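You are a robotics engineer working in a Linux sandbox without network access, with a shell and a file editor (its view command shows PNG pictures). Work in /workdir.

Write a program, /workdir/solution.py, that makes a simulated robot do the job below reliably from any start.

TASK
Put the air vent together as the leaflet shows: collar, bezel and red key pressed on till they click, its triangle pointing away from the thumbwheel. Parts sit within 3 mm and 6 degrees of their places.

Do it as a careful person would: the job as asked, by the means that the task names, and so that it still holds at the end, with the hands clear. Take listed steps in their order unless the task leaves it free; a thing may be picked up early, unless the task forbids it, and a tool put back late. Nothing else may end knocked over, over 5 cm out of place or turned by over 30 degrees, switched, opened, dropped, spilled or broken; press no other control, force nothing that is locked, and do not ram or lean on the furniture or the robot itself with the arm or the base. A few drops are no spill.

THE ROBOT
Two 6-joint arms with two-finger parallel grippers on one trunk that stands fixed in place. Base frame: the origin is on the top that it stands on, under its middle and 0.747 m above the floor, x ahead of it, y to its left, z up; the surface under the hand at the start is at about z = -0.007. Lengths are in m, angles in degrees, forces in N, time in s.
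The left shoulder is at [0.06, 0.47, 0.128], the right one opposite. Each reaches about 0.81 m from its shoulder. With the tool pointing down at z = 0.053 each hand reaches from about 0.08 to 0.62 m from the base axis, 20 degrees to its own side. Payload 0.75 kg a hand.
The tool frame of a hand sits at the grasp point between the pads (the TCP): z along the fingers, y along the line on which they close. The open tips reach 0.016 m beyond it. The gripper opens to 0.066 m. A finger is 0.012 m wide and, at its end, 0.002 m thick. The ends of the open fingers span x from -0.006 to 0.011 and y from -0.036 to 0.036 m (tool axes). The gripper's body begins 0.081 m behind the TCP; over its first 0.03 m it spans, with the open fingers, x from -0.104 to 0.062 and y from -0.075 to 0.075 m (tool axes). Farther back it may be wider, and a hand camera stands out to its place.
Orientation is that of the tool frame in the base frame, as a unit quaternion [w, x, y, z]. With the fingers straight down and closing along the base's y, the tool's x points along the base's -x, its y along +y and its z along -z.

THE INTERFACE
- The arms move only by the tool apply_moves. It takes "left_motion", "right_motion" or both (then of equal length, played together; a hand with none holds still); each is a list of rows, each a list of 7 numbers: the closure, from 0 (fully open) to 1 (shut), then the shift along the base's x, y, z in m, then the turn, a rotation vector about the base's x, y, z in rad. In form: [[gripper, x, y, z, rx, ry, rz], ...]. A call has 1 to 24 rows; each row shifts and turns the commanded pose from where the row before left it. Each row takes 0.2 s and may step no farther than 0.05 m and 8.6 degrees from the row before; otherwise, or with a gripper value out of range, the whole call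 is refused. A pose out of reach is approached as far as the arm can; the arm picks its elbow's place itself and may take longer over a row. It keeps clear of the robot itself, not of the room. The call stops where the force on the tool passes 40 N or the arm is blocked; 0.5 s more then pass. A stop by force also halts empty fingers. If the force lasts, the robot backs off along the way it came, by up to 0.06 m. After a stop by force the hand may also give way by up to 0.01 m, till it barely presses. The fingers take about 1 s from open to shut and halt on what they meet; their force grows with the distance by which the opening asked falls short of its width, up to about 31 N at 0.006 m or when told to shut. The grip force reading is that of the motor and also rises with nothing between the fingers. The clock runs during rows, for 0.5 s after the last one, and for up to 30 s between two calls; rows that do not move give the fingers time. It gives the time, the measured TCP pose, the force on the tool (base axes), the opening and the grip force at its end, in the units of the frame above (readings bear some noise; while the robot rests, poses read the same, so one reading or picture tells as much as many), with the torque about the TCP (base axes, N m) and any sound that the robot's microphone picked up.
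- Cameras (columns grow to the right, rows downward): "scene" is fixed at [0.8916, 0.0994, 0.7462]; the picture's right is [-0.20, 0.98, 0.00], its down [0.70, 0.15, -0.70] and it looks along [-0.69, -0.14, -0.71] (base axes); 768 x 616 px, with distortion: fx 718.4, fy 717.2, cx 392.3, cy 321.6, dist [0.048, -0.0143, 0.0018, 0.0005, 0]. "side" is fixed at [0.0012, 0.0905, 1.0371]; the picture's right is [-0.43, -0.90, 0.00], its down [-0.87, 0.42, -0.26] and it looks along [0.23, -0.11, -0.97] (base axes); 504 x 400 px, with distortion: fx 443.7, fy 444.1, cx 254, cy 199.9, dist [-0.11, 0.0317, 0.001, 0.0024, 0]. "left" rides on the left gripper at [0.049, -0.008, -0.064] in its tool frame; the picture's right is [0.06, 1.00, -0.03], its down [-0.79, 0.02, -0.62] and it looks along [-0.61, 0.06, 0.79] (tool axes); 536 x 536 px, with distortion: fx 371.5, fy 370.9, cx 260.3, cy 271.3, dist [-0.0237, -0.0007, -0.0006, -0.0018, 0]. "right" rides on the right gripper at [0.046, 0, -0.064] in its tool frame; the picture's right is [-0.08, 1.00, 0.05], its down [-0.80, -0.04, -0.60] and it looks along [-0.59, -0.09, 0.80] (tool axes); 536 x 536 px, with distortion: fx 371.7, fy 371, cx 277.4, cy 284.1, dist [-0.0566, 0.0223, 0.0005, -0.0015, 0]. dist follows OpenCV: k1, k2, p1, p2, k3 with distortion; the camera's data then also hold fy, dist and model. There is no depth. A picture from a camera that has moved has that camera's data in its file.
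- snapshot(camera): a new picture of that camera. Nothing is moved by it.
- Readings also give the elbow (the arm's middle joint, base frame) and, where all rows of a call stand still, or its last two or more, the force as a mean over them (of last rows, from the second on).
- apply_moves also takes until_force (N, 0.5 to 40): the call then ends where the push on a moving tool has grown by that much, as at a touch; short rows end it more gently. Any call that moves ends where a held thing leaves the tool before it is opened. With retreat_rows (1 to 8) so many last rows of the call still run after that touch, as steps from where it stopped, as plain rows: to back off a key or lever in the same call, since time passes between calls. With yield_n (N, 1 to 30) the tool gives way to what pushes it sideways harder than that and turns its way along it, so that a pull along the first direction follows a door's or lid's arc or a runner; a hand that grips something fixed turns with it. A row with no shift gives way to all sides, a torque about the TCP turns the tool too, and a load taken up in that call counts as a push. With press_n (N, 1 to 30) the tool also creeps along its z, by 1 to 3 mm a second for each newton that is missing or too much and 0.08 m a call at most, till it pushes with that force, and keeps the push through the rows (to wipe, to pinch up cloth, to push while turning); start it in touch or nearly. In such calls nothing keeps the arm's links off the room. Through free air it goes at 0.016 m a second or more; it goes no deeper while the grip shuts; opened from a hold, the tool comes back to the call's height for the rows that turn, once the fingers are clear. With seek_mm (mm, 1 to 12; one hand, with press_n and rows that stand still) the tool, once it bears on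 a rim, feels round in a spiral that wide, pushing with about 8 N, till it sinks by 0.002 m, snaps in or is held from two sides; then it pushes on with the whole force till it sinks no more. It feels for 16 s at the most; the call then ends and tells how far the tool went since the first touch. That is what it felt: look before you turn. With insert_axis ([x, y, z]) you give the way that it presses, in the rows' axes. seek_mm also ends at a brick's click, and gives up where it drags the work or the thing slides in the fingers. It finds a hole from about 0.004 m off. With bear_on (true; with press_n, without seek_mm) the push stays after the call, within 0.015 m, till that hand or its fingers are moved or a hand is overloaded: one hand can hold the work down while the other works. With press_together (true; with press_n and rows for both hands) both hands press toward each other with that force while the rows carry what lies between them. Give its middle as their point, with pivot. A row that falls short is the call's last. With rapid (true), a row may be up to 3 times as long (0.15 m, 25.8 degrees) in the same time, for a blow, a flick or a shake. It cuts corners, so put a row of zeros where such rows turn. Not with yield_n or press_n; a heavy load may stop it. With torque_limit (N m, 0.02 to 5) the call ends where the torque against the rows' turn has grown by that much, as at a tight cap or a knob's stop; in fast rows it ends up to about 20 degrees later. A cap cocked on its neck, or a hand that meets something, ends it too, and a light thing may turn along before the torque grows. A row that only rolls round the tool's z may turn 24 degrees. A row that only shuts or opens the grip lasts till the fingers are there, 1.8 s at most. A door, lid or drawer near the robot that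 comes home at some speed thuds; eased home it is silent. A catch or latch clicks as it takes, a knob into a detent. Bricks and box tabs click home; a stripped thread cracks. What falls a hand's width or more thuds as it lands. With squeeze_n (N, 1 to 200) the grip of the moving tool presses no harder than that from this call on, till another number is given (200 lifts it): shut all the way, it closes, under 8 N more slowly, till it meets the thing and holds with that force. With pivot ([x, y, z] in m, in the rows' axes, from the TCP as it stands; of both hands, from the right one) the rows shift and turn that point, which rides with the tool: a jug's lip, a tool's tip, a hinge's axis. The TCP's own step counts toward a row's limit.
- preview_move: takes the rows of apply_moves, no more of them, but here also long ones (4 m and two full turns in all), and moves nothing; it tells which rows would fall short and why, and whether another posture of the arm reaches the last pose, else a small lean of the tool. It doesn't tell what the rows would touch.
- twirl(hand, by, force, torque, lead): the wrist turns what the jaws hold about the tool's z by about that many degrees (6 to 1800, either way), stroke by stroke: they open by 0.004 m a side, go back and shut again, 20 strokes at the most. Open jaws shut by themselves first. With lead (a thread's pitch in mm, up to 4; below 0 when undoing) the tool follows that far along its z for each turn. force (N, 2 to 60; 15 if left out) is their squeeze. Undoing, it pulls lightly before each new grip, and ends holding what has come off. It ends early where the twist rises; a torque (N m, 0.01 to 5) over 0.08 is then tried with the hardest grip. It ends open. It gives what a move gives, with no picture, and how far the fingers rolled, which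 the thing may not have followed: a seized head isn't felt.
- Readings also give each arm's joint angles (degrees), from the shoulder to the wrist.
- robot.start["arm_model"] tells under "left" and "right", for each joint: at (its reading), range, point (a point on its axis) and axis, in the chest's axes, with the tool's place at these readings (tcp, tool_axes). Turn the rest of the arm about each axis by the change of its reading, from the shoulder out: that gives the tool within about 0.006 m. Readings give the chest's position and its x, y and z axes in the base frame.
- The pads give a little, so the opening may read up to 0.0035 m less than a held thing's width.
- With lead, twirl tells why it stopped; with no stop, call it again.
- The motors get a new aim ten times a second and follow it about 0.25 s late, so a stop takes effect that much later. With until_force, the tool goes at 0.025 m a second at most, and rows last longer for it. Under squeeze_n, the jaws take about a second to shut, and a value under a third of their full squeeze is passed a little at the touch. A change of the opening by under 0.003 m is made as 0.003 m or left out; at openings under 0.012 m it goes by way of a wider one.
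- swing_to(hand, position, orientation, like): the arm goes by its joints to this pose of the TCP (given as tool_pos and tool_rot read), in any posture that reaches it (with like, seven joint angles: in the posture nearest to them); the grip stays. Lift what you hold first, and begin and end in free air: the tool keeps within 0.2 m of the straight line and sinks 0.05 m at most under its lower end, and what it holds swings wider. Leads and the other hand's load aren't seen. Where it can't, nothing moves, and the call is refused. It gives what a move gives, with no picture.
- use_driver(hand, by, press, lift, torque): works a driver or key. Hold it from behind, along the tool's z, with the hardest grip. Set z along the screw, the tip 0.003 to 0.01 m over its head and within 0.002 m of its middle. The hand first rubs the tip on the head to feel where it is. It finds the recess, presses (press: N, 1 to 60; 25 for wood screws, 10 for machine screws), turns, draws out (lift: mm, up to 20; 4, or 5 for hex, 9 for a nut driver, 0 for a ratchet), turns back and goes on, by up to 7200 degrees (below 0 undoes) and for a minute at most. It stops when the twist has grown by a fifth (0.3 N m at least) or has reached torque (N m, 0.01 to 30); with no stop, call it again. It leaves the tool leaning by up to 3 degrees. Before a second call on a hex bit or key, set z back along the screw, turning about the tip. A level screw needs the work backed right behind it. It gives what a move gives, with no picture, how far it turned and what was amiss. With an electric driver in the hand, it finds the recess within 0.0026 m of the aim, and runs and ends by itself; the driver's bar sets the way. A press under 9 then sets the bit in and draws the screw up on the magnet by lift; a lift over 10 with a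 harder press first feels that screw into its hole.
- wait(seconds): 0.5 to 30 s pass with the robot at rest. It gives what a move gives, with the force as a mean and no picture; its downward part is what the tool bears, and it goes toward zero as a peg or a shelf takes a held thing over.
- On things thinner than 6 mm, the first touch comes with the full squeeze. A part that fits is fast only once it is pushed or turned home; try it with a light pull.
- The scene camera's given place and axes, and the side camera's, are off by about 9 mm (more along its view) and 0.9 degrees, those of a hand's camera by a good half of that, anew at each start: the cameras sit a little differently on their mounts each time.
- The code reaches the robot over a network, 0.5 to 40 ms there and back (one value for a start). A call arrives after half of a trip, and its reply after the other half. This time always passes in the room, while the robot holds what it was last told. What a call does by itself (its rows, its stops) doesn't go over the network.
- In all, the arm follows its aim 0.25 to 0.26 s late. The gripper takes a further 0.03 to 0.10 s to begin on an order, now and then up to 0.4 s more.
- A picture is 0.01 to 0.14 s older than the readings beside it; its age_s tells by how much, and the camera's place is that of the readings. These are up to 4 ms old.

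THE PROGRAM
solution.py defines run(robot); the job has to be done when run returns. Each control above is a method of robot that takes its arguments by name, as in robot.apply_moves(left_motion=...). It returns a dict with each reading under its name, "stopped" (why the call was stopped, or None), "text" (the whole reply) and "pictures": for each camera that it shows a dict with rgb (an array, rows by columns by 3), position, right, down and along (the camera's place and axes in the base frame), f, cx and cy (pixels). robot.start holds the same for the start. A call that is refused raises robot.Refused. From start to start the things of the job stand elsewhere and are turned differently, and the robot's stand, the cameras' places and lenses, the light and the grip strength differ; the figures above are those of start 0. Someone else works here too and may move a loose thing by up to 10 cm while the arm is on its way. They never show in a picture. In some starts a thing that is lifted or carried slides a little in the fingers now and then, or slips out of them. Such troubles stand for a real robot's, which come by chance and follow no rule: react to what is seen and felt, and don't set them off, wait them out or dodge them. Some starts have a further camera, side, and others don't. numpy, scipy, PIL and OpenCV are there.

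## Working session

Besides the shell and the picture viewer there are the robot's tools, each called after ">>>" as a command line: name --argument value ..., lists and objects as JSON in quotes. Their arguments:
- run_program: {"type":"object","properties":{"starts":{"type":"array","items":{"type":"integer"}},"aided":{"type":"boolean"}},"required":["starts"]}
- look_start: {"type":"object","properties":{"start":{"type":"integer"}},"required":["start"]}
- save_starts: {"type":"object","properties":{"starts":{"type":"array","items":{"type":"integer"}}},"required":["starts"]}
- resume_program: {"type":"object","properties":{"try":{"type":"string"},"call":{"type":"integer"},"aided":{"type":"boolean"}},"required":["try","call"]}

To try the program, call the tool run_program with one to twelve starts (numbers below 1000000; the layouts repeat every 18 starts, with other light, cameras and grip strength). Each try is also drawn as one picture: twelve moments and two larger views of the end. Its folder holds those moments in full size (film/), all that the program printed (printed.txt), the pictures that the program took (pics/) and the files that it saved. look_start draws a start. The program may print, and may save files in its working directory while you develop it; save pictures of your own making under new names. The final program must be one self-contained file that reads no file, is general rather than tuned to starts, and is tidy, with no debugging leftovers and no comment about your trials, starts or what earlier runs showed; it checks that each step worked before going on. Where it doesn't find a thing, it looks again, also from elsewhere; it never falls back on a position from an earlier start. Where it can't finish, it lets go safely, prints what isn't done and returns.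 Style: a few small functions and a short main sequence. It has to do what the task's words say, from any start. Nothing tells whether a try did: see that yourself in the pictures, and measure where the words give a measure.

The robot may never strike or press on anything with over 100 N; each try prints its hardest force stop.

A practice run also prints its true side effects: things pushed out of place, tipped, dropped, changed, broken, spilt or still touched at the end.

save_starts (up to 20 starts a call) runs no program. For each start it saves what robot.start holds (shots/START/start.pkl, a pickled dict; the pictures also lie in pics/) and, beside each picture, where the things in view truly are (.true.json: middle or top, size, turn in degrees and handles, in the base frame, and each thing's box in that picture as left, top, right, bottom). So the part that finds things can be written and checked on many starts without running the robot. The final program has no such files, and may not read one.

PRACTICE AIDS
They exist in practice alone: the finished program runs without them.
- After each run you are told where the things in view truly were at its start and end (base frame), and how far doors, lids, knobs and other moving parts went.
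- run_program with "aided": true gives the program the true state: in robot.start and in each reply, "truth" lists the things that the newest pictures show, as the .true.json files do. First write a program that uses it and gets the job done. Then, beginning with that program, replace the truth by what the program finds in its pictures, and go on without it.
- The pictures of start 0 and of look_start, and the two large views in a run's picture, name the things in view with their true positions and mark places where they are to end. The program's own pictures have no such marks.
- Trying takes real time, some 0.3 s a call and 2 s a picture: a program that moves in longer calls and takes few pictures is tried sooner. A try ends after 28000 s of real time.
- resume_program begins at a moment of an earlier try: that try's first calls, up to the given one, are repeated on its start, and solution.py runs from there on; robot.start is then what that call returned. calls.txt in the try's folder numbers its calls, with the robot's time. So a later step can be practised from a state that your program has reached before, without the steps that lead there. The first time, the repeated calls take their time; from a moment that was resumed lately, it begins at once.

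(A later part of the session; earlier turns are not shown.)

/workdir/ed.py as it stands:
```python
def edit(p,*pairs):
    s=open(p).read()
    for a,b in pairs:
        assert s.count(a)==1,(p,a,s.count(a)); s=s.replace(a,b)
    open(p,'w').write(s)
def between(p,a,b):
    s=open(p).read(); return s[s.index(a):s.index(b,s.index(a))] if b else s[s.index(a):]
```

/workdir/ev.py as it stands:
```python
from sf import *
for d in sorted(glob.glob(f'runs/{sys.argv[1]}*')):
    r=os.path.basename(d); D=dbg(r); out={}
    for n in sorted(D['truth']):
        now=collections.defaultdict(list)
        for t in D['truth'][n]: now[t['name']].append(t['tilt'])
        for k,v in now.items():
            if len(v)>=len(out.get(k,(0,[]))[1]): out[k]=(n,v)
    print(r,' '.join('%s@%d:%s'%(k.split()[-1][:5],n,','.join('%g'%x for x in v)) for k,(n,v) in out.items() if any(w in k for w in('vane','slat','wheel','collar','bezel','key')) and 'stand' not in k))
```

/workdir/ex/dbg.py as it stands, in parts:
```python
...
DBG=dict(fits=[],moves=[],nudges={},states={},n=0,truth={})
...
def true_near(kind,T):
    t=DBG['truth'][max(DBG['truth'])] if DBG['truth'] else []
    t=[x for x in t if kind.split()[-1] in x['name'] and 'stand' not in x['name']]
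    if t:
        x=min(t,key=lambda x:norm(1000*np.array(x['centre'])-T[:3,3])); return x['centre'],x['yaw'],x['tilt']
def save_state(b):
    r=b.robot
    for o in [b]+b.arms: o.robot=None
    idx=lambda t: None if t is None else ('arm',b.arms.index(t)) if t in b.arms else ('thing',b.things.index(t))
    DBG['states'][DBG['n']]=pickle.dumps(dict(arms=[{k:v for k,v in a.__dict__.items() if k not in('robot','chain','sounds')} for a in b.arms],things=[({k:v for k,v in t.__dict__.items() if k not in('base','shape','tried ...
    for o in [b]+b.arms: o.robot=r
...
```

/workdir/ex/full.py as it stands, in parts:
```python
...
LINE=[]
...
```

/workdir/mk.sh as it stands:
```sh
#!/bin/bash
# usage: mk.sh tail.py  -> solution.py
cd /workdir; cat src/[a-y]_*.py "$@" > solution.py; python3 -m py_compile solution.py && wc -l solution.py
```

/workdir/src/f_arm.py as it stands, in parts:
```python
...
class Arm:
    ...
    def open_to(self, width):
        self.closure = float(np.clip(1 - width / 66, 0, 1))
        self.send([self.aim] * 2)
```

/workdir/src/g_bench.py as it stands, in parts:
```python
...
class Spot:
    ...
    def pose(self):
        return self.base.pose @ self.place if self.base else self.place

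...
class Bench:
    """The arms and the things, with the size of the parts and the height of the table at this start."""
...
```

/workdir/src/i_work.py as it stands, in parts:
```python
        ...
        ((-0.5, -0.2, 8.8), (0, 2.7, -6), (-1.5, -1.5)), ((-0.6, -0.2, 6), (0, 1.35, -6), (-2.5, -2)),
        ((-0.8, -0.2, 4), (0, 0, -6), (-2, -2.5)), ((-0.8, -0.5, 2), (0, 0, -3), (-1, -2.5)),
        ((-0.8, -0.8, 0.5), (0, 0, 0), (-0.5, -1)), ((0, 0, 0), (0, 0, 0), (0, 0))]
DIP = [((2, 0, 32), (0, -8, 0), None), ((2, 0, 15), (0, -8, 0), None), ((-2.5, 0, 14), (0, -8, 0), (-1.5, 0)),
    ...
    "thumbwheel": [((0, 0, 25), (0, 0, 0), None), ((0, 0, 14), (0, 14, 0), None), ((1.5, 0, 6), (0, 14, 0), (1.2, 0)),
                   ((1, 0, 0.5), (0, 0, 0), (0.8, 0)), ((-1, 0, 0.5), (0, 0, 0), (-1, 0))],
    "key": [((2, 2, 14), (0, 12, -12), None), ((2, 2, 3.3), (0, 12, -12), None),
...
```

```bash
cd /workdir && cp -r src old/src_018; python3 ev.py 018; cat gs.py hl.py mf.py; python3 mf.py 018 0 bezel
```

```text
018_start300 vane@888:0,0,0,0,0 slat@901:0,0,0 slat@901:0 thumb@901:90 colla@901:0 bezel@901:0 key@901:0
018_start303 vane@879:0,0,0,0,0 slat@879:0,0,0 slat@879:0 thumb@879:45 colla@879:0 bezel@879:0 key@879:0
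018_start310 vane@883:0,0,0,0,0 slat@883:0,0,0 slat@883:0 thumb@883:135 colla@883:0 bezel@883:0 key@883:0
018_start312 vane@887:0,0,0,0,0 slat@887:0,0,0 slat@887:0 thumb@887:0 colla@887:0 bezel@887:0 key@887:0
018_start313 vane@988:0,0,0,0,0 slat@988:0,0,0 slat@988:0 thumb@988:0 colla@988:0 bezel@988:0 key@988:0
018_start314 vane@812:0,0,0,0,0 slat@812:0,0,0 slat@812:0 thumb@812:0 colla@812:0 bezel@812:0 key@812:0
from sf import *
kind=sys.argv[1]
for d in sorted(sum((glob.glob(f'runs/{a}*') for a in sys.argv[2:]),[])):
    r=os.path.basename(d); D=dbg(r); b=state(r,10**6,D); M={m[0]:m for m in D['moves']}
    for t in b.things:
        if t.kind==kind and t.tried:
            m=t.tried[0]; ms=[x for x in D['misfit'] if x[2]==kind]
            if not ms: continue
            w=M[max(n for n in M if n<ms[0][0])][3][m.arm.side+'_gripper_width']*1000
            print(r[4:],m.arm.side[0],np.round((m.tool@TIP)[:3,3]),np.round(m.tool[:3,0],1),'w%.1f'%(w-m.width),' '.join('%s%.1f'%(x[1][0],x[3]) for x in ms))
# hl.py RUN from to [truth filter]: tool tip in housing frame
from sf import *
r=sys.argv[1]; D=dbg(r); a,e=int(sys.argv[2]),int(sys.argv[3]); M={m[0]:m for m in D['moves']}; b=state(r,a,D); H=inv(b.housing.pose)
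f=lambda v:' '.join('%5.1f'%x for x in v)
MF={m[0]:m for m in D.get('misfit',[])}; last=None
for n in range(a,e+1):
    if n in M:
        _,name,k,o=M[n]
        for arm in b.arms:
            if arm.side+'_motion' in k:
                arm.take_in(o); T=H@arm.pose@TIP; err=f(gap(H@D['nudges'][n][1]@TIP,T)*[1,1,1,57,57,57]) if n in D['nudges'] else 'rows %d'%len(k[arm.side+'_motion'])
                print(n,arm.side[0],f(T[:3,3]),'|',err,'| F',' '.join('%.0f'%x for x in H[:3,:3]@arm.force),'w%.1f'%arm.width,o.get('heard',''),(o['stopped'] or '')[:60])
    elif n in D['truth'] and len(sys.argv)>4:
        t=[(np.round(apply(H,1000*np.array(t['centre'])),0).tolist(),round((t['yaw']-yaw_of(b.housing.pose)+90)%180-90),t['tilt']) for t in D['truth'][n] if any(w in t['name'] for w in sys.argv[4:]) and 'stand' not in t['name']]
        if t!=last and t: print(n,'true',*t); last=t
    for x in D['fits']:
        if x['n']==n and x['kind']: print(n,'fit',x['kind'],f(to_step(H@x['fit'][0])*[1,1,1,57,57,57]),'%.2f'%x['fit'][1],'moved',f(gap(H@x['guess'],H@x['fit'][0])*[1,1,1,57,57,57]),'#%d'%[id(y) for y in D['fits']].index(id(x)),'misfit %.1f'%MF[n][3] if n in MF else '')
from sf import *
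for d in sorted(glob.glob(f'runs/{sys.argv[1]}*')):
    r=os.path.basename(d); D=dbg(r)
    for n,who,kind,m,e,s in D['misfit']:
        if m>float(sys.argv[2]) and (len(sys.argv)<4 or any(w in kind for w in sys.argv[3:])): print(r[9:],n,who[0],kind[:6],'%.1f'%m,' '.join('%5.1f'%x for x in e),'%.2f'%s)
300 741 p bezel 2.8   0.5  -0.6   2.0  -0.8  -0.2  -0.1 0.77
300 748 i bezel 0.7   0.1  -0.1   0.4  -0.4  -0.0   0.0 0.78
303 737 p bezel 9.4  -1.6   0.1   5.5   5.2   0.1  -0.1 0.78
303 766 p bezel 2.3  -0.5  -0.2   1.4  -0.7   0.3  -0.2 0.77
303 773 i bezel 0.7  -0.2  -0.2   0.4   0.4  -0.0  -0.1 0.87
310 742 p bezel 8.5  -0.4  -0.3   4.7  -2.7  -1.2  -0.1 0.68
310 772 p bezel 1.5  -0.6  -0.1   1.3   0.1   0.1   0.0 0.72
310 780 i bezel 0.2  -0.0   0.2   0.2  -0.0  -0.0  -0.1 0.75
312 771 p bezel 2.3  -1.4   0.7   1.3   0.5   0.4  -0.1 0.70
312 779 i bezel 0.7  -0.1   0.0   0.3   0.3   0.1  -0.0 0.80
313 684 p bezel 12.1  -0.4   6.6   8.1   5.3   0.1  -0.6 0.82
313 713 p bezel 8.1  -0.1   0.7   4.8   4.0  -0.2   0.1 0.78
313 750 p bezel 17.8  -1.8  -1.6   8.7   9.4  -1.5   0.1 0.76
313 780 p bezel 9.2   0.4   0.2   4.4   3.7   1.4  -0.1 0.78
313 804 p bezel 1.0  -1.4  -1.1  -1.4  -0.1  -0.3   0.1 0.64
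313 853 p bezel 4.9   0.3  -0.7   2.8   2.6   0.2  -0.0 0.78
313 884 p bezel 2.3  -0.1   0.4   0.7   0.5   0.8  -0.0 0.75
313 891 i bezel 0.3   0.0   0.1   0.3  -0.0   0.0  -0.1 0.82
314 687 p bezel 2.9   0.7  -0.7   1.6  -0.6   0.5  -0.3 0.83
314 695 i bezel 0.4   0.0   0.0   0.2  -0.3  -0.0  -0.1 0.87
```

```bash
cd /workdir && python3 gs.py bezel 016 017 018; python3 hl.py 018_start303 706 738 bezel; python3 hl.py 018_start313 685 714 bezel
```

```text
start139 r [19. 42.  6.] [ 1. -0. -0.] w-0.9 p2.0 i0.8
start29 r [ 19. -43.   6.] [ 1. -0. -0.] w-1.0 p17.7 p1.9 i0.3
start30 r [ 17. -37.   5.] [ 1. -0. -0.] w-3.3 p12.6 p8.1 p1.9 i1.1
start37 r [18. 41.  6.] [ 1. -0. -0.] w-1.0 p1.7 i0.5
start40 r [17. 37.  5.] [ 1. -0. -0.] w-1.1 p8.1 p2.3 i0.4
start79 r [ 18. -39.   5.] [-1.  0. -0.] w-1.0 p5.2 p2.9 i0.5
start300 r [ 17. -37.   5.] [ 1. -0. -0.] w-0.9 p4.0 i5.2 p7.2 p12.2 p5.7 p14.7 i2.5
start301 r [19. 42.  6.] [ 1. -0. -0.] w-0.8 p1.9 i0.5
start302 r [17. 38.  5.] [ 1. -0. -0.] w-1.0 p3.4 i0.5
start303 r [ 19. -41.   6.] [ 1. -0. -0.] w-1.1 p3.4 i0.5
start304 r [ 18. -39.   5.] [ 1. -0. -0.] w-0.9 p7.7 p2.2 i0.3
start305 r [18. 39.  5.] [ 1. -0. -0.] w-1.1 p1.4 i0.2
start306 r [ 18. -40.   6.] [ 1. -0. -0.] w-3.9 p2.4 i1.3
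start307 r [18. 41.  6.] [ 1. -0. -0.] w-1.1 p1.1 i0.3
start308 r [18. 41.  6.] [ 1. -0. -0.] w-1.1 p2.3 i0.5
start309 r [ 19. -43.   6.] [ 1. -0. -0.] w-0.7 p18.0 p3.3 i0.1
start311 r [ 18. -39.   5.] [ 1. -0. -0.] w-1.1 p2.4 i0.7
start300 r [17. 37.  5.] [ 1. -0. -0.] w-1.1 p2.8 i0.7
start303 r [ 19. -41.   6.] [ 1. -0. -0.] w-1.1 p9.4 p2.3 i0.7
start310 r [17. 37.  5.] [ 1. -0. -0.] w-1.1 p8.5 p1.5 i0.2
start312 r [ 18. -39.   5.] [ 1. -0. -0.] w-1.2 p2.3 i0.7
start313 r [ 18. -39.   5.] [-1.  0. -0.] w-1.1 p12.1 p8.1 p17.8 p9.2 p1.0 p4.9 p2.3 i0.3
start314 r [19. 41.  6.] [ 1. -0. -0.] w-1.0 p2.9 i0.4
706 r 241.5 114.9   6.8 |  -0.5   0.0   0.5   0.4   0.1   0.1 | F -0 1 -8 w7.2  
707 r 241.8 115.1  11.2 |  -0.3   0.2   0.0   0.3   0.0   0.1 | F -1 1 -8 w7.2  
708 r 241.1 116.4  16.5 |  -0.9   1.5   0.5   0.4   0.1   0.2 | F 0 0 -9 w7.2  
709 r  19.9 -49.3  93.9 | rows 21 | F -2 2 3 w7.2  
710 l -163.4 -29.8 203.2 | rows 17 | F -0 1 5 w66.1  
711 true ([3.0, -12.0, 104.0], 0, 7)
713 fit bezel   1.7  -7.4  94.7   7.0   2.3  -0.0 0.81 moved   0.6  -0.0   1.8   1.4   0.0   0.0 #166 
714 r  19.2 -50.9  87.7 |  -1.1  -3.2  -1.9  -0.1  -0.4   0.0 | F -1 -1 5 w7.2  
715 r  20.2 -47.2  86.1 |  -0.6  -1.2   0.8  -0.1   0.1   0.2 | F -4 1 3 w7.2  
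716 r  21.2 -47.5  85.2 |   0.5  -1.5  -0.9  -0.0  -0.2   0.2 | F 7 -3 -3 w7.2  
717 r  20.4 -46.6  85.1 |  -0.4  -0.5  -0.0   0.2   0.0  -0.1 | F -0 0 -1 w7.2  
718 r  20.5 -46.4  79.4 |  -0.0  -0.1   0.1   0.0  -0.1  -0.1 | F -1 -0 4 w7.2  
719 r  21.1 -45.6  72.5 |   0.3   0.4  -0.8  -0.1  -0.0  -0.1 | F -1 -0 4 w7.2  
720 r  17.4 -41.0  73.4 |  -0.3   0.7   0.9   0.7   0.0   0.5 | F 11 -7 1 w7.2  
721 r  16.6 -40.9  73.1 |  -0.9   0.8   1.9   0.5   0.5   0.5 | F 17 -10 5 w7.0  
722 r  16.5 -40.9  73.0 |  -1.0   0.8   1.8   0.4   0.2   0.4 | F 17 -10 8 w7.0  
723 r  16.1 -41.1  69.8 |  -1.4   0.6  -1.3   0.3  -0.4   0.6 | F 12 -8 6 w7.2  
724 r  15.5 -40.7  71.4 |  -1.8   0.9   1.5   0.7   0.2   0.9 | F 12 -10 4 w7.4  
725 r  15.6 -40.9  71.4 |  -1.7   0.8   1.9   0.7   0.2   0.9 | F -3 -4 10 w7.2  
726 r  15.5 -40.9  71.4 |  -1.8   0.8   1.9   0.5   0.3   0.8 | F 1 -5 4 w7.0  
727 r  15.5 -40.8  71.9 |  -1.8   0.4   2.3   1.4   0.2   0.8 | F 11 -12 6 w7.0  
728 r  15.5 -40.9  71.4 |  -1.8   0.4   1.8   1.3  -0.2   0.8 | F 13 -13 8 w7.0  
729 r  15.4 -41.1  71.5 |  -1.9   0.2   1.9   1.2  -0.1   0.8 | F -3 -6 12 w7.0  
730 r  15.4 -40.9  71.3 |  -1.9  -0.2   1.1   0.9   0.2   0.5 | F 8 -8 8 w7.0  
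731 r  15.4 -41.0  71.3 |  -1.9  -0.2   1.0   0.5   0.2   0.5 | F 1 -4 11 w7.0  
732 r  15.4 -40.8  71.6 |  -1.9  -0.1   1.4   0.3   0.3   0.3 | F -3 -3 8 w6.8  
733 r  16.0 -41.4  70.4 |  -2.2   0.1   0.6   0.1   0.4   0.2 | F -9 4 12 w7.0  
734 r  15.8 -41.5  70.3 | rows 1 | F -3 2 6 w7.0  
735 true ([-2.0, -3.0, 79.0], 0, 5)
737 fit bezel  -1.6   0.1  70.2   5.2   0.1  -0.1 0.78 moved   0.8   0.0   4.6   4.8  -0.2  -0.3 #169 misfit 9.4
738 r  15.5 -41.5  72.5 |  -0.4  -0.0  -2.8   0.1  -0.1  -0.2 | F 0 0 -6 w7.0  
685 r  17.8 -34.3  72.2 |   1.8  -1.1  -3.7  -0.1  -0.6   0.0 | F 1 0 -6 w6.6  
686 r  17.3 -33.5  76.5 |   1.3  -0.2  -4.4   0.0  -0.6  -0.2 | F -2 1 -7 w6.6  
687 r  15.6 -33.1  83.5 |  -0.4   0.1  -2.4   0.2  -0.4   0.0 | F -9 6 -3 w6.6  
688 r  15.1 -34.0  88.3 |  -1.0  -0.8  -2.7  -0.0  -0.2   0.1 | F -2 2 -7 w6.6  
689 r  20.8 -44.2  81.0 | rows 4 | F -12 7 -0 w6.6  
690 true ([5.0, -3.0, 89.0], -1, 5)
692 fit bezel   4.2  -4.5  79.4   5.0   1.7  -0.2 0.81 moved   0.1  -0.1  -0.5  -0.6   0.2   0.1 #163 
693 r  19.5 -45.3  78.2 |   0.4  -1.7  -2.9  -0.1  -0.3  -0.1 | F -16 9 -2 w6.6  
694 r  18.5 -44.7  81.2 |  -0.6  -1.1  -0.2   0.0  -0.3  -0.0 | F -8 4 -5 w6.6  
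695 r  18.2 -44.4  80.6 |  -0.9  -0.8  -0.6  -0.0  -0.0  -0.1 | F -15 9 -2 w6.6  
696 r  19.5 -43.0  75.8 |   0.8   0.9   0.4   0.4  -0.3   0.0 | F 2 -1 3 w6.6  
697 r  19.1 -43.8  70.6 |  -0.1  -0.2   0.5   0.2   0.2  -0.0 | F -2 0 4 w6.6  
698 r  16.8 -38.6  71.4 |   0.6   0.9   0.8   0.2  -0.1  -0.1 | F 17 -12 -2 w6.6  
699 r  16.7 -38.6  69.9 |   0.6   0.8   1.9   0.4   0.1   0.3 | F 21 -12 0 w6.6  
700 r  16.7 -38.6  69.9 |   0.6   0.8   1.9   0.5   0.2   0.3 | F 14 -9 3 w6.6  
701 r  16.7 -38.7  69.7 |   0.6   0.7   1.7   0.5   0.2   0.3 | F 17 -12 4 w6.6  
702 r  16.6 -38.6  67.7 |   0.7   0.9   1.2   0.5  -0.4   0.4 | F 24 -16 4 w6.6  
703 r  16.6 -38.6  67.7 |   0.7   0.9   1.2   0.5  -0.4   0.4 | F -2 -3 8 w6.6  
704 r  16.6 -38.6  67.7 |   0.7   0.9   1.2   0.5  -0.4   0.4 | F 1 -4 8 w6.6  
705 r  16.1 -38.7  68.8 |   0.3   0.3   2.2   1.4  -0.3   0.5 | F 18 -15 4 w6.6  
706 r  16.2 -38.7  68.8 |   0.3   0.3   2.2   1.4  -0.3   0.5 | F 19 -17 5 w6.6  
707 r  16.2 -38.7  68.8 |   0.3   0.3   2.2   1.4  -0.3   0.5 | F 17 -14 9 w6.6  
708 r  16.3 -38.8  68.5 |   0.4  -0.3   1.3   0.4  -0.4   0.4 | F 17 -12 6 w6.6  
709 r  16.3 -38.9  68.5 |  -0.4   0.4   1.8   0.0   0.1   0.1 | F -11 6 8 w6.6  
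710 r  16.4 -38.9  68.5 | rows 1 | F -4 2 5 w6.6  
711 true ([0.0, 2.0, 75.0], -1, 4)
713 fit bezel  -0.1   0.7  65.9   4.0  -0.2   0.1 0.78 moved   0.2   0.3   2.9   3.9  -0.4  -0.0 #166 misfit 8.1
714 r  17.3 -39.0  70.6 |   0.9  -0.1  -2.8   0.0  -0.4   0.0 | F -0 1 -5 w6.6  
```

```bash
cd /workdir && CROP=1 Z=3 C=2 python3 sf.py 018_start303 169
```

```text
(no output)
```

View /workdir/v/f.png

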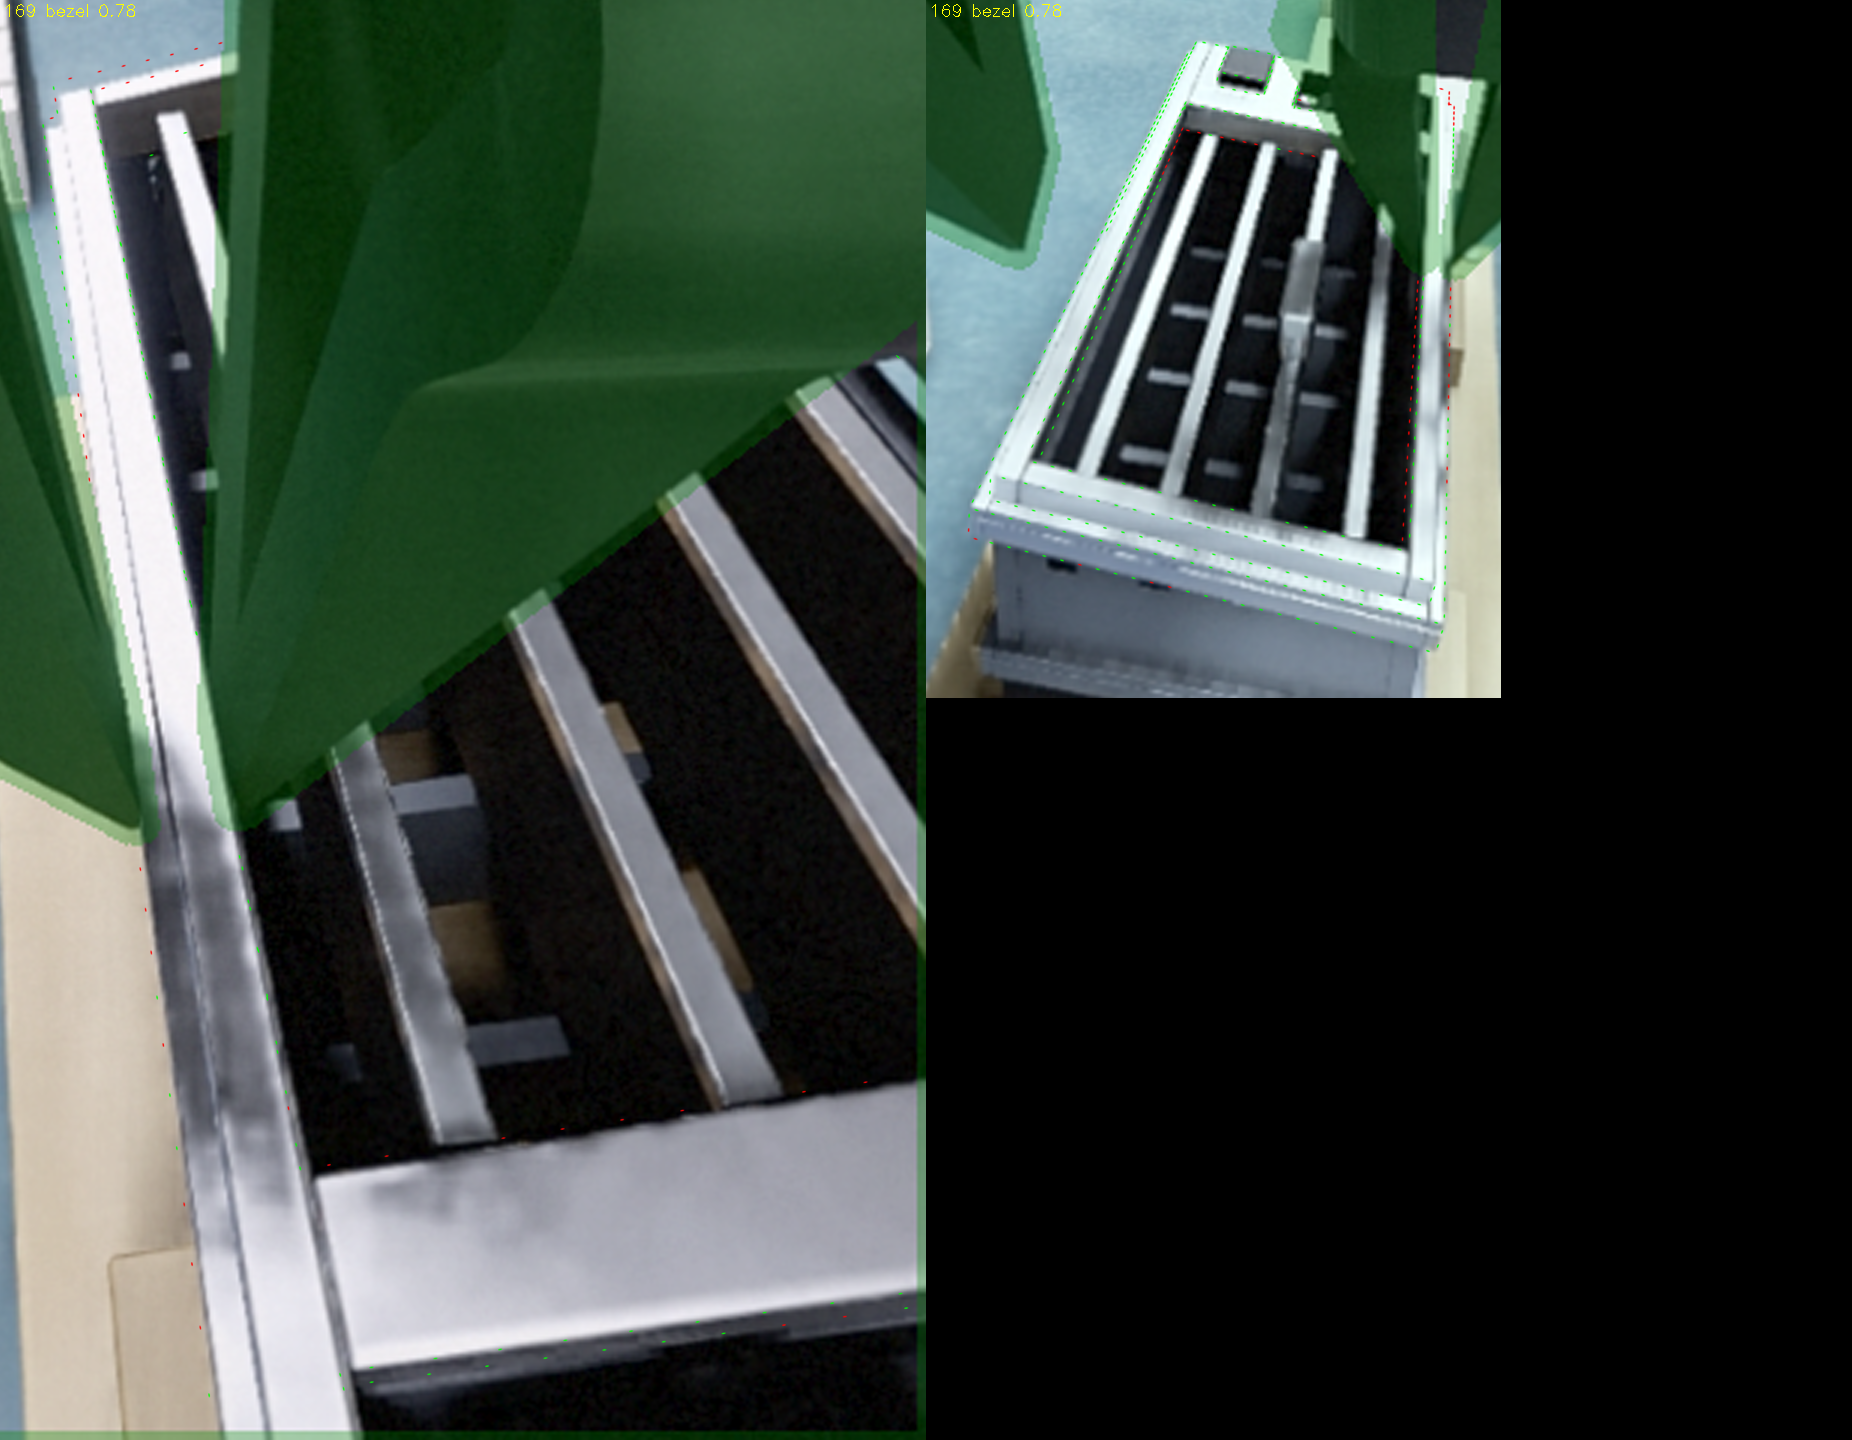

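```bash
cd /workdir && python3 hl.py 018_start313 652 685 bezel | cut -c1-130; for r in 016 017; do python3 mf.py $r 3.9 bezel collar; done
```

```text
652 r  71.2 -30.8 138.4 | rows 24 | F 10 -6 -4 w6.6  
653 r  18.0 -44.7  92.9 | rows 4 | F 0 -0 3 w6.6  
654 l -170.3 -33.2 205.4 | rows 9 | F 9 2 6 w65.8  
655 true ([2.0, -4.0, 102.0], 0, 7)
657 fit bezel   0.7  -5.1  92.8   6.7   2.7   0.2 0.79 moved  -0.3   0.0   0.4   0.7   0.4   0.3 #157 
658 r  18.5 -44.8  85.2 |  -0.2  -0.7  -1.9   0.0  -0.8  -0.1 | F 6 -4 1 w6.6  
659 r  18.4 -44.1  81.3 |  -1.1  -0.5  -0.1   0.0  -0.2   0.1 | F -15 6 0 w6.6  
660 r  19.0 -43.7  75.8 |   0.1   0.2   0.1   0.1  -0.2   0.2 | F 4 -2 2 w6.6  
661 r  18.7 -44.3  70.6 |  -0.7  -0.7   0.5   0.1   0.1   0.2 | F -8 4 3 w6.6  
662 r  19.5 -43.2  70.5 |  -0.0   0.3  -0.1  -0.1   0.1   0.1 | F -3 2 -2 w6.6  
663 r  17.2 -38.1  72.8 |   0.7   1.4   2.3   0.7   0.4  -0.3 | F 13 -9 1 w6.6  
664 r  15.5 -35.9  72.7 |  -1.1   3.6   2.3   1.0   0.2  -0.3 | F 12 -6 -1 w6.6  
665 r  15.9 -34.0  71.6 |  -0.6   5.5   1.2   1.3   0.4  -0.0 | F -13 8 4 w7.5  
666 r  15.2 -32.2  71.6 |  -1.0   4.5   1.8   0.6   0.7   0.1 | F 15 -8 0 w6.6  
667 r  15.1 -32.0  71.4 |  -1.3   7.4   3.4   1.3   1.0   0.1 | F 13 -7 0 w6.6  
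668 r  15.1 -32.1  71.4 |  -1.3   7.4   3.4   1.6   0.9   0.2 | F 12 -5 6 w6.6  
669 r  15.1 -32.0  71.4 |  -1.3   7.5   3.4   1.5   0.7   0.1 | F 13 -5 6 w6.6  
670 r  15.1 -31.8  71.4 |  -0.6   3.9   2.4   0.9   0.5   0.4 | F 16 -11 6 w6.6  
671 r  15.2 -31.8  71.4 |  -1.0   7.7   5.0   1.7   0.9   0.1 | F 16 -10 8 w6.6  
672 r  15.2 -31.8  71.4 |  -1.0   7.7   5.0   1.7   0.6   0.1 | F 9 -6 13 w6.6  
673 r  15.2 -29.8  71.6 |  -0.4   5.6   2.6   1.7   0.1   0.3 | F 9 -8 2 w6.6  
674 r  15.3 -29.8  71.4 |  -0.9   9.2   4.8   2.4   0.4  -0.1 | F 11 -8 3 w6.6  
675 r  15.4 -29.9  71.3 |  -0.8   9.2   4.7   2.3   0.5  -0.1 | F -11 3 16 w6.6  
676 r  15.5 -30.1  71.3 |  -0.3   4.1   2.1   1.2   0.5   0.1 | F 11 -7 2 w6.6  
677 r  15.4 -30.4  71.7 |  -0.8   8.1   4.5   1.4   0.6  -0.4 | F 12 -8 5 w6.6  
678 r  15.4 -30.8  71.2 |  -0.8   7.7   4.0   1.3   0.6  -0.2 | F -9 5 13 w6.6  
679 r  15.9 -31.8  71.0 |  -0.3   3.2   2.1   0.6   0.4  -0.1 | F -14 8 8 w6.6  
680 r  16.0 -33.3  71.0 |  -0.9   6.0   4.3   0.8   0.7  -0.5 | F -11 8 14 w6.6  
681 r  16.1 -33.3  71.0 | rows 1 | F -3 2 4 w6.6  
682 true ([1.0, 8.0, 79.0], -1, 5)
684 fit bezel  -0.4   6.6  69.2   5.3   0.1  -0.6 0.82 moved   0.3   0.4   3.0   4.4  -0.5  -0.2 #160 misfit 12.1
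685 r  17.8 -34.3  72.2 |   1.8  -1.1  -3.7  -0.1  -0.6   0.0 | F 1 0 -6 w6.6  
29 710 p bezel 17.7  -2.4  -0.5   9.3   7.8  -1.8   0.3 0.69
30 776 p bezel 12.6 -13.0  -9.2   7.0   2.1  -2.6   1.8 0.58
30 809 p bezel 8.1  -2.1   6.1   6.6   0.5   0.7  -0.1 0.81
40 677 p bezel 8.1  -0.7   0.0   4.9  -2.8  -0.7  -0.1 0.75
79 692 p bezel 5.2   0.2  -5.2   1.8  -0.1  -2.1  -0.0 0.47
300 730 p bezel 4.0  -4.3  -5.3   2.1   2.2   0.0   0.2 0.45
300 737 i bezel 5.2   0.2  -3.6   4.2  -0.6  -0.4  -0.1 0.68
300 805 p bezel 7.2  -1.1  -4.7   3.3  -1.6  -1.7  -0.1 0.53
300 832 p bezel 12.2  -0.7   0.2   5.9   4.1   2.1   0.2 0.57
300 869 p bezel 5.7  -1.0  -2.1   2.8   0.5  -1.6   0.3 0.47
300 920 p bezel 14.7  -4.6  -7.4  -2.9   5.2  -5.1   2.4 0.54
301 352 p collar 8.1   3.1  -0.8   5.5   2.2   0.7   0.0 0.61
301 382 p collar 8.1   0.2   1.4   4.1   4.0   0.7  -0.1 0.61
304 818 p bezel 7.7   0.8  -3.5   3.4   2.9  -1.4  -0.9 0.48
309 320 p collar 3.9   1.4  -0.7   2.1   0.3  -1.0  -0.0 0.77
309 775 p bezel 18.0  -3.9  -8.9   7.9   2.1  -5.5   0.9 0.55
```

```bash
cd /workdir && python3 - <<'E'
from ed import *
edit('src/i_work.py',
('''        ((-0.8, -0.2, 4), (0, 0, -6), (-2, -2.5)), ((-0.8, -0.5, 2), (0, 0, -3), (-1, -2.5)),
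        ((-0.8, -0.8, 0.5), (0, 0, 0), (-0.5, -1)), ((0, 0, 0), (0, 0, 0), (0, 0))]''',
'''        ((-0.8, -0.2, 4), (0, 0, -6), (-2, -2.5)), ((0.8, -0.2, 4), (0, 0, -6), (2, -1)),
        ((0.8, -0.5, 2), (0, 0, -3), (1.5, -2.5)), ((0.8, -0.8, 0.5), (0, 0, 0), (1, -1)), ((0, 0, 0), (0, 0, 0), (0, 0))]'''),
('''((1, 0, 0.5), (0, 0, 0), (0.8, 0)), ((-1, 0, 0.5), (0, 0, 0), (-1, 0))],''','''((1, 0, 0.5), (0, 0, 0), (0.8, 0))],'''))
E
cat > ex/drop.py <<'E'

import os
RNG=np.random.default_rng(os.getpid()+int(time.time()))
DROPS=list(RNG.choice(['vane','slat','tabbed slat','thumbwheel','key','collar','bezel'],2,replace=False))
_travel=Bench.travel
def travel(self,arm,target):
    held=[t for t in self.things if t.base is arm]
    if held and held[0].kind in DROPS:
        DROPS.remove(held[0].kind); f=arm.follow
        def follow(path):
            k=int(RNG.integers(2,len(path)-1)); f(path[:k]); c=arm.closure
            LINE.append('DROP@%d%s'%(DBG['n'],held[0].pose[:3,3].round())); arm.open_to(arm.width+10); arm.open_to(0); f(path[k-1:])
        arm.follow=follow
        try: _travel(self,arm,target)
        finally: del arm.follow
    else: _travel(self,arm,target)
Bench.travel=travel
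_find=find_again
def find_again(bench,part):
    save_state(bench); _find(bench,part); LINE.append('found@%d%s up%.1f %s'%(DBG['n'],part.pose[:3,3].round(),part.pose[2,2],true_near(part.kind,part.pose)))
E
./mk.sh ex/dbg.py ex/full.py
```

```text
1419 solution.py
```

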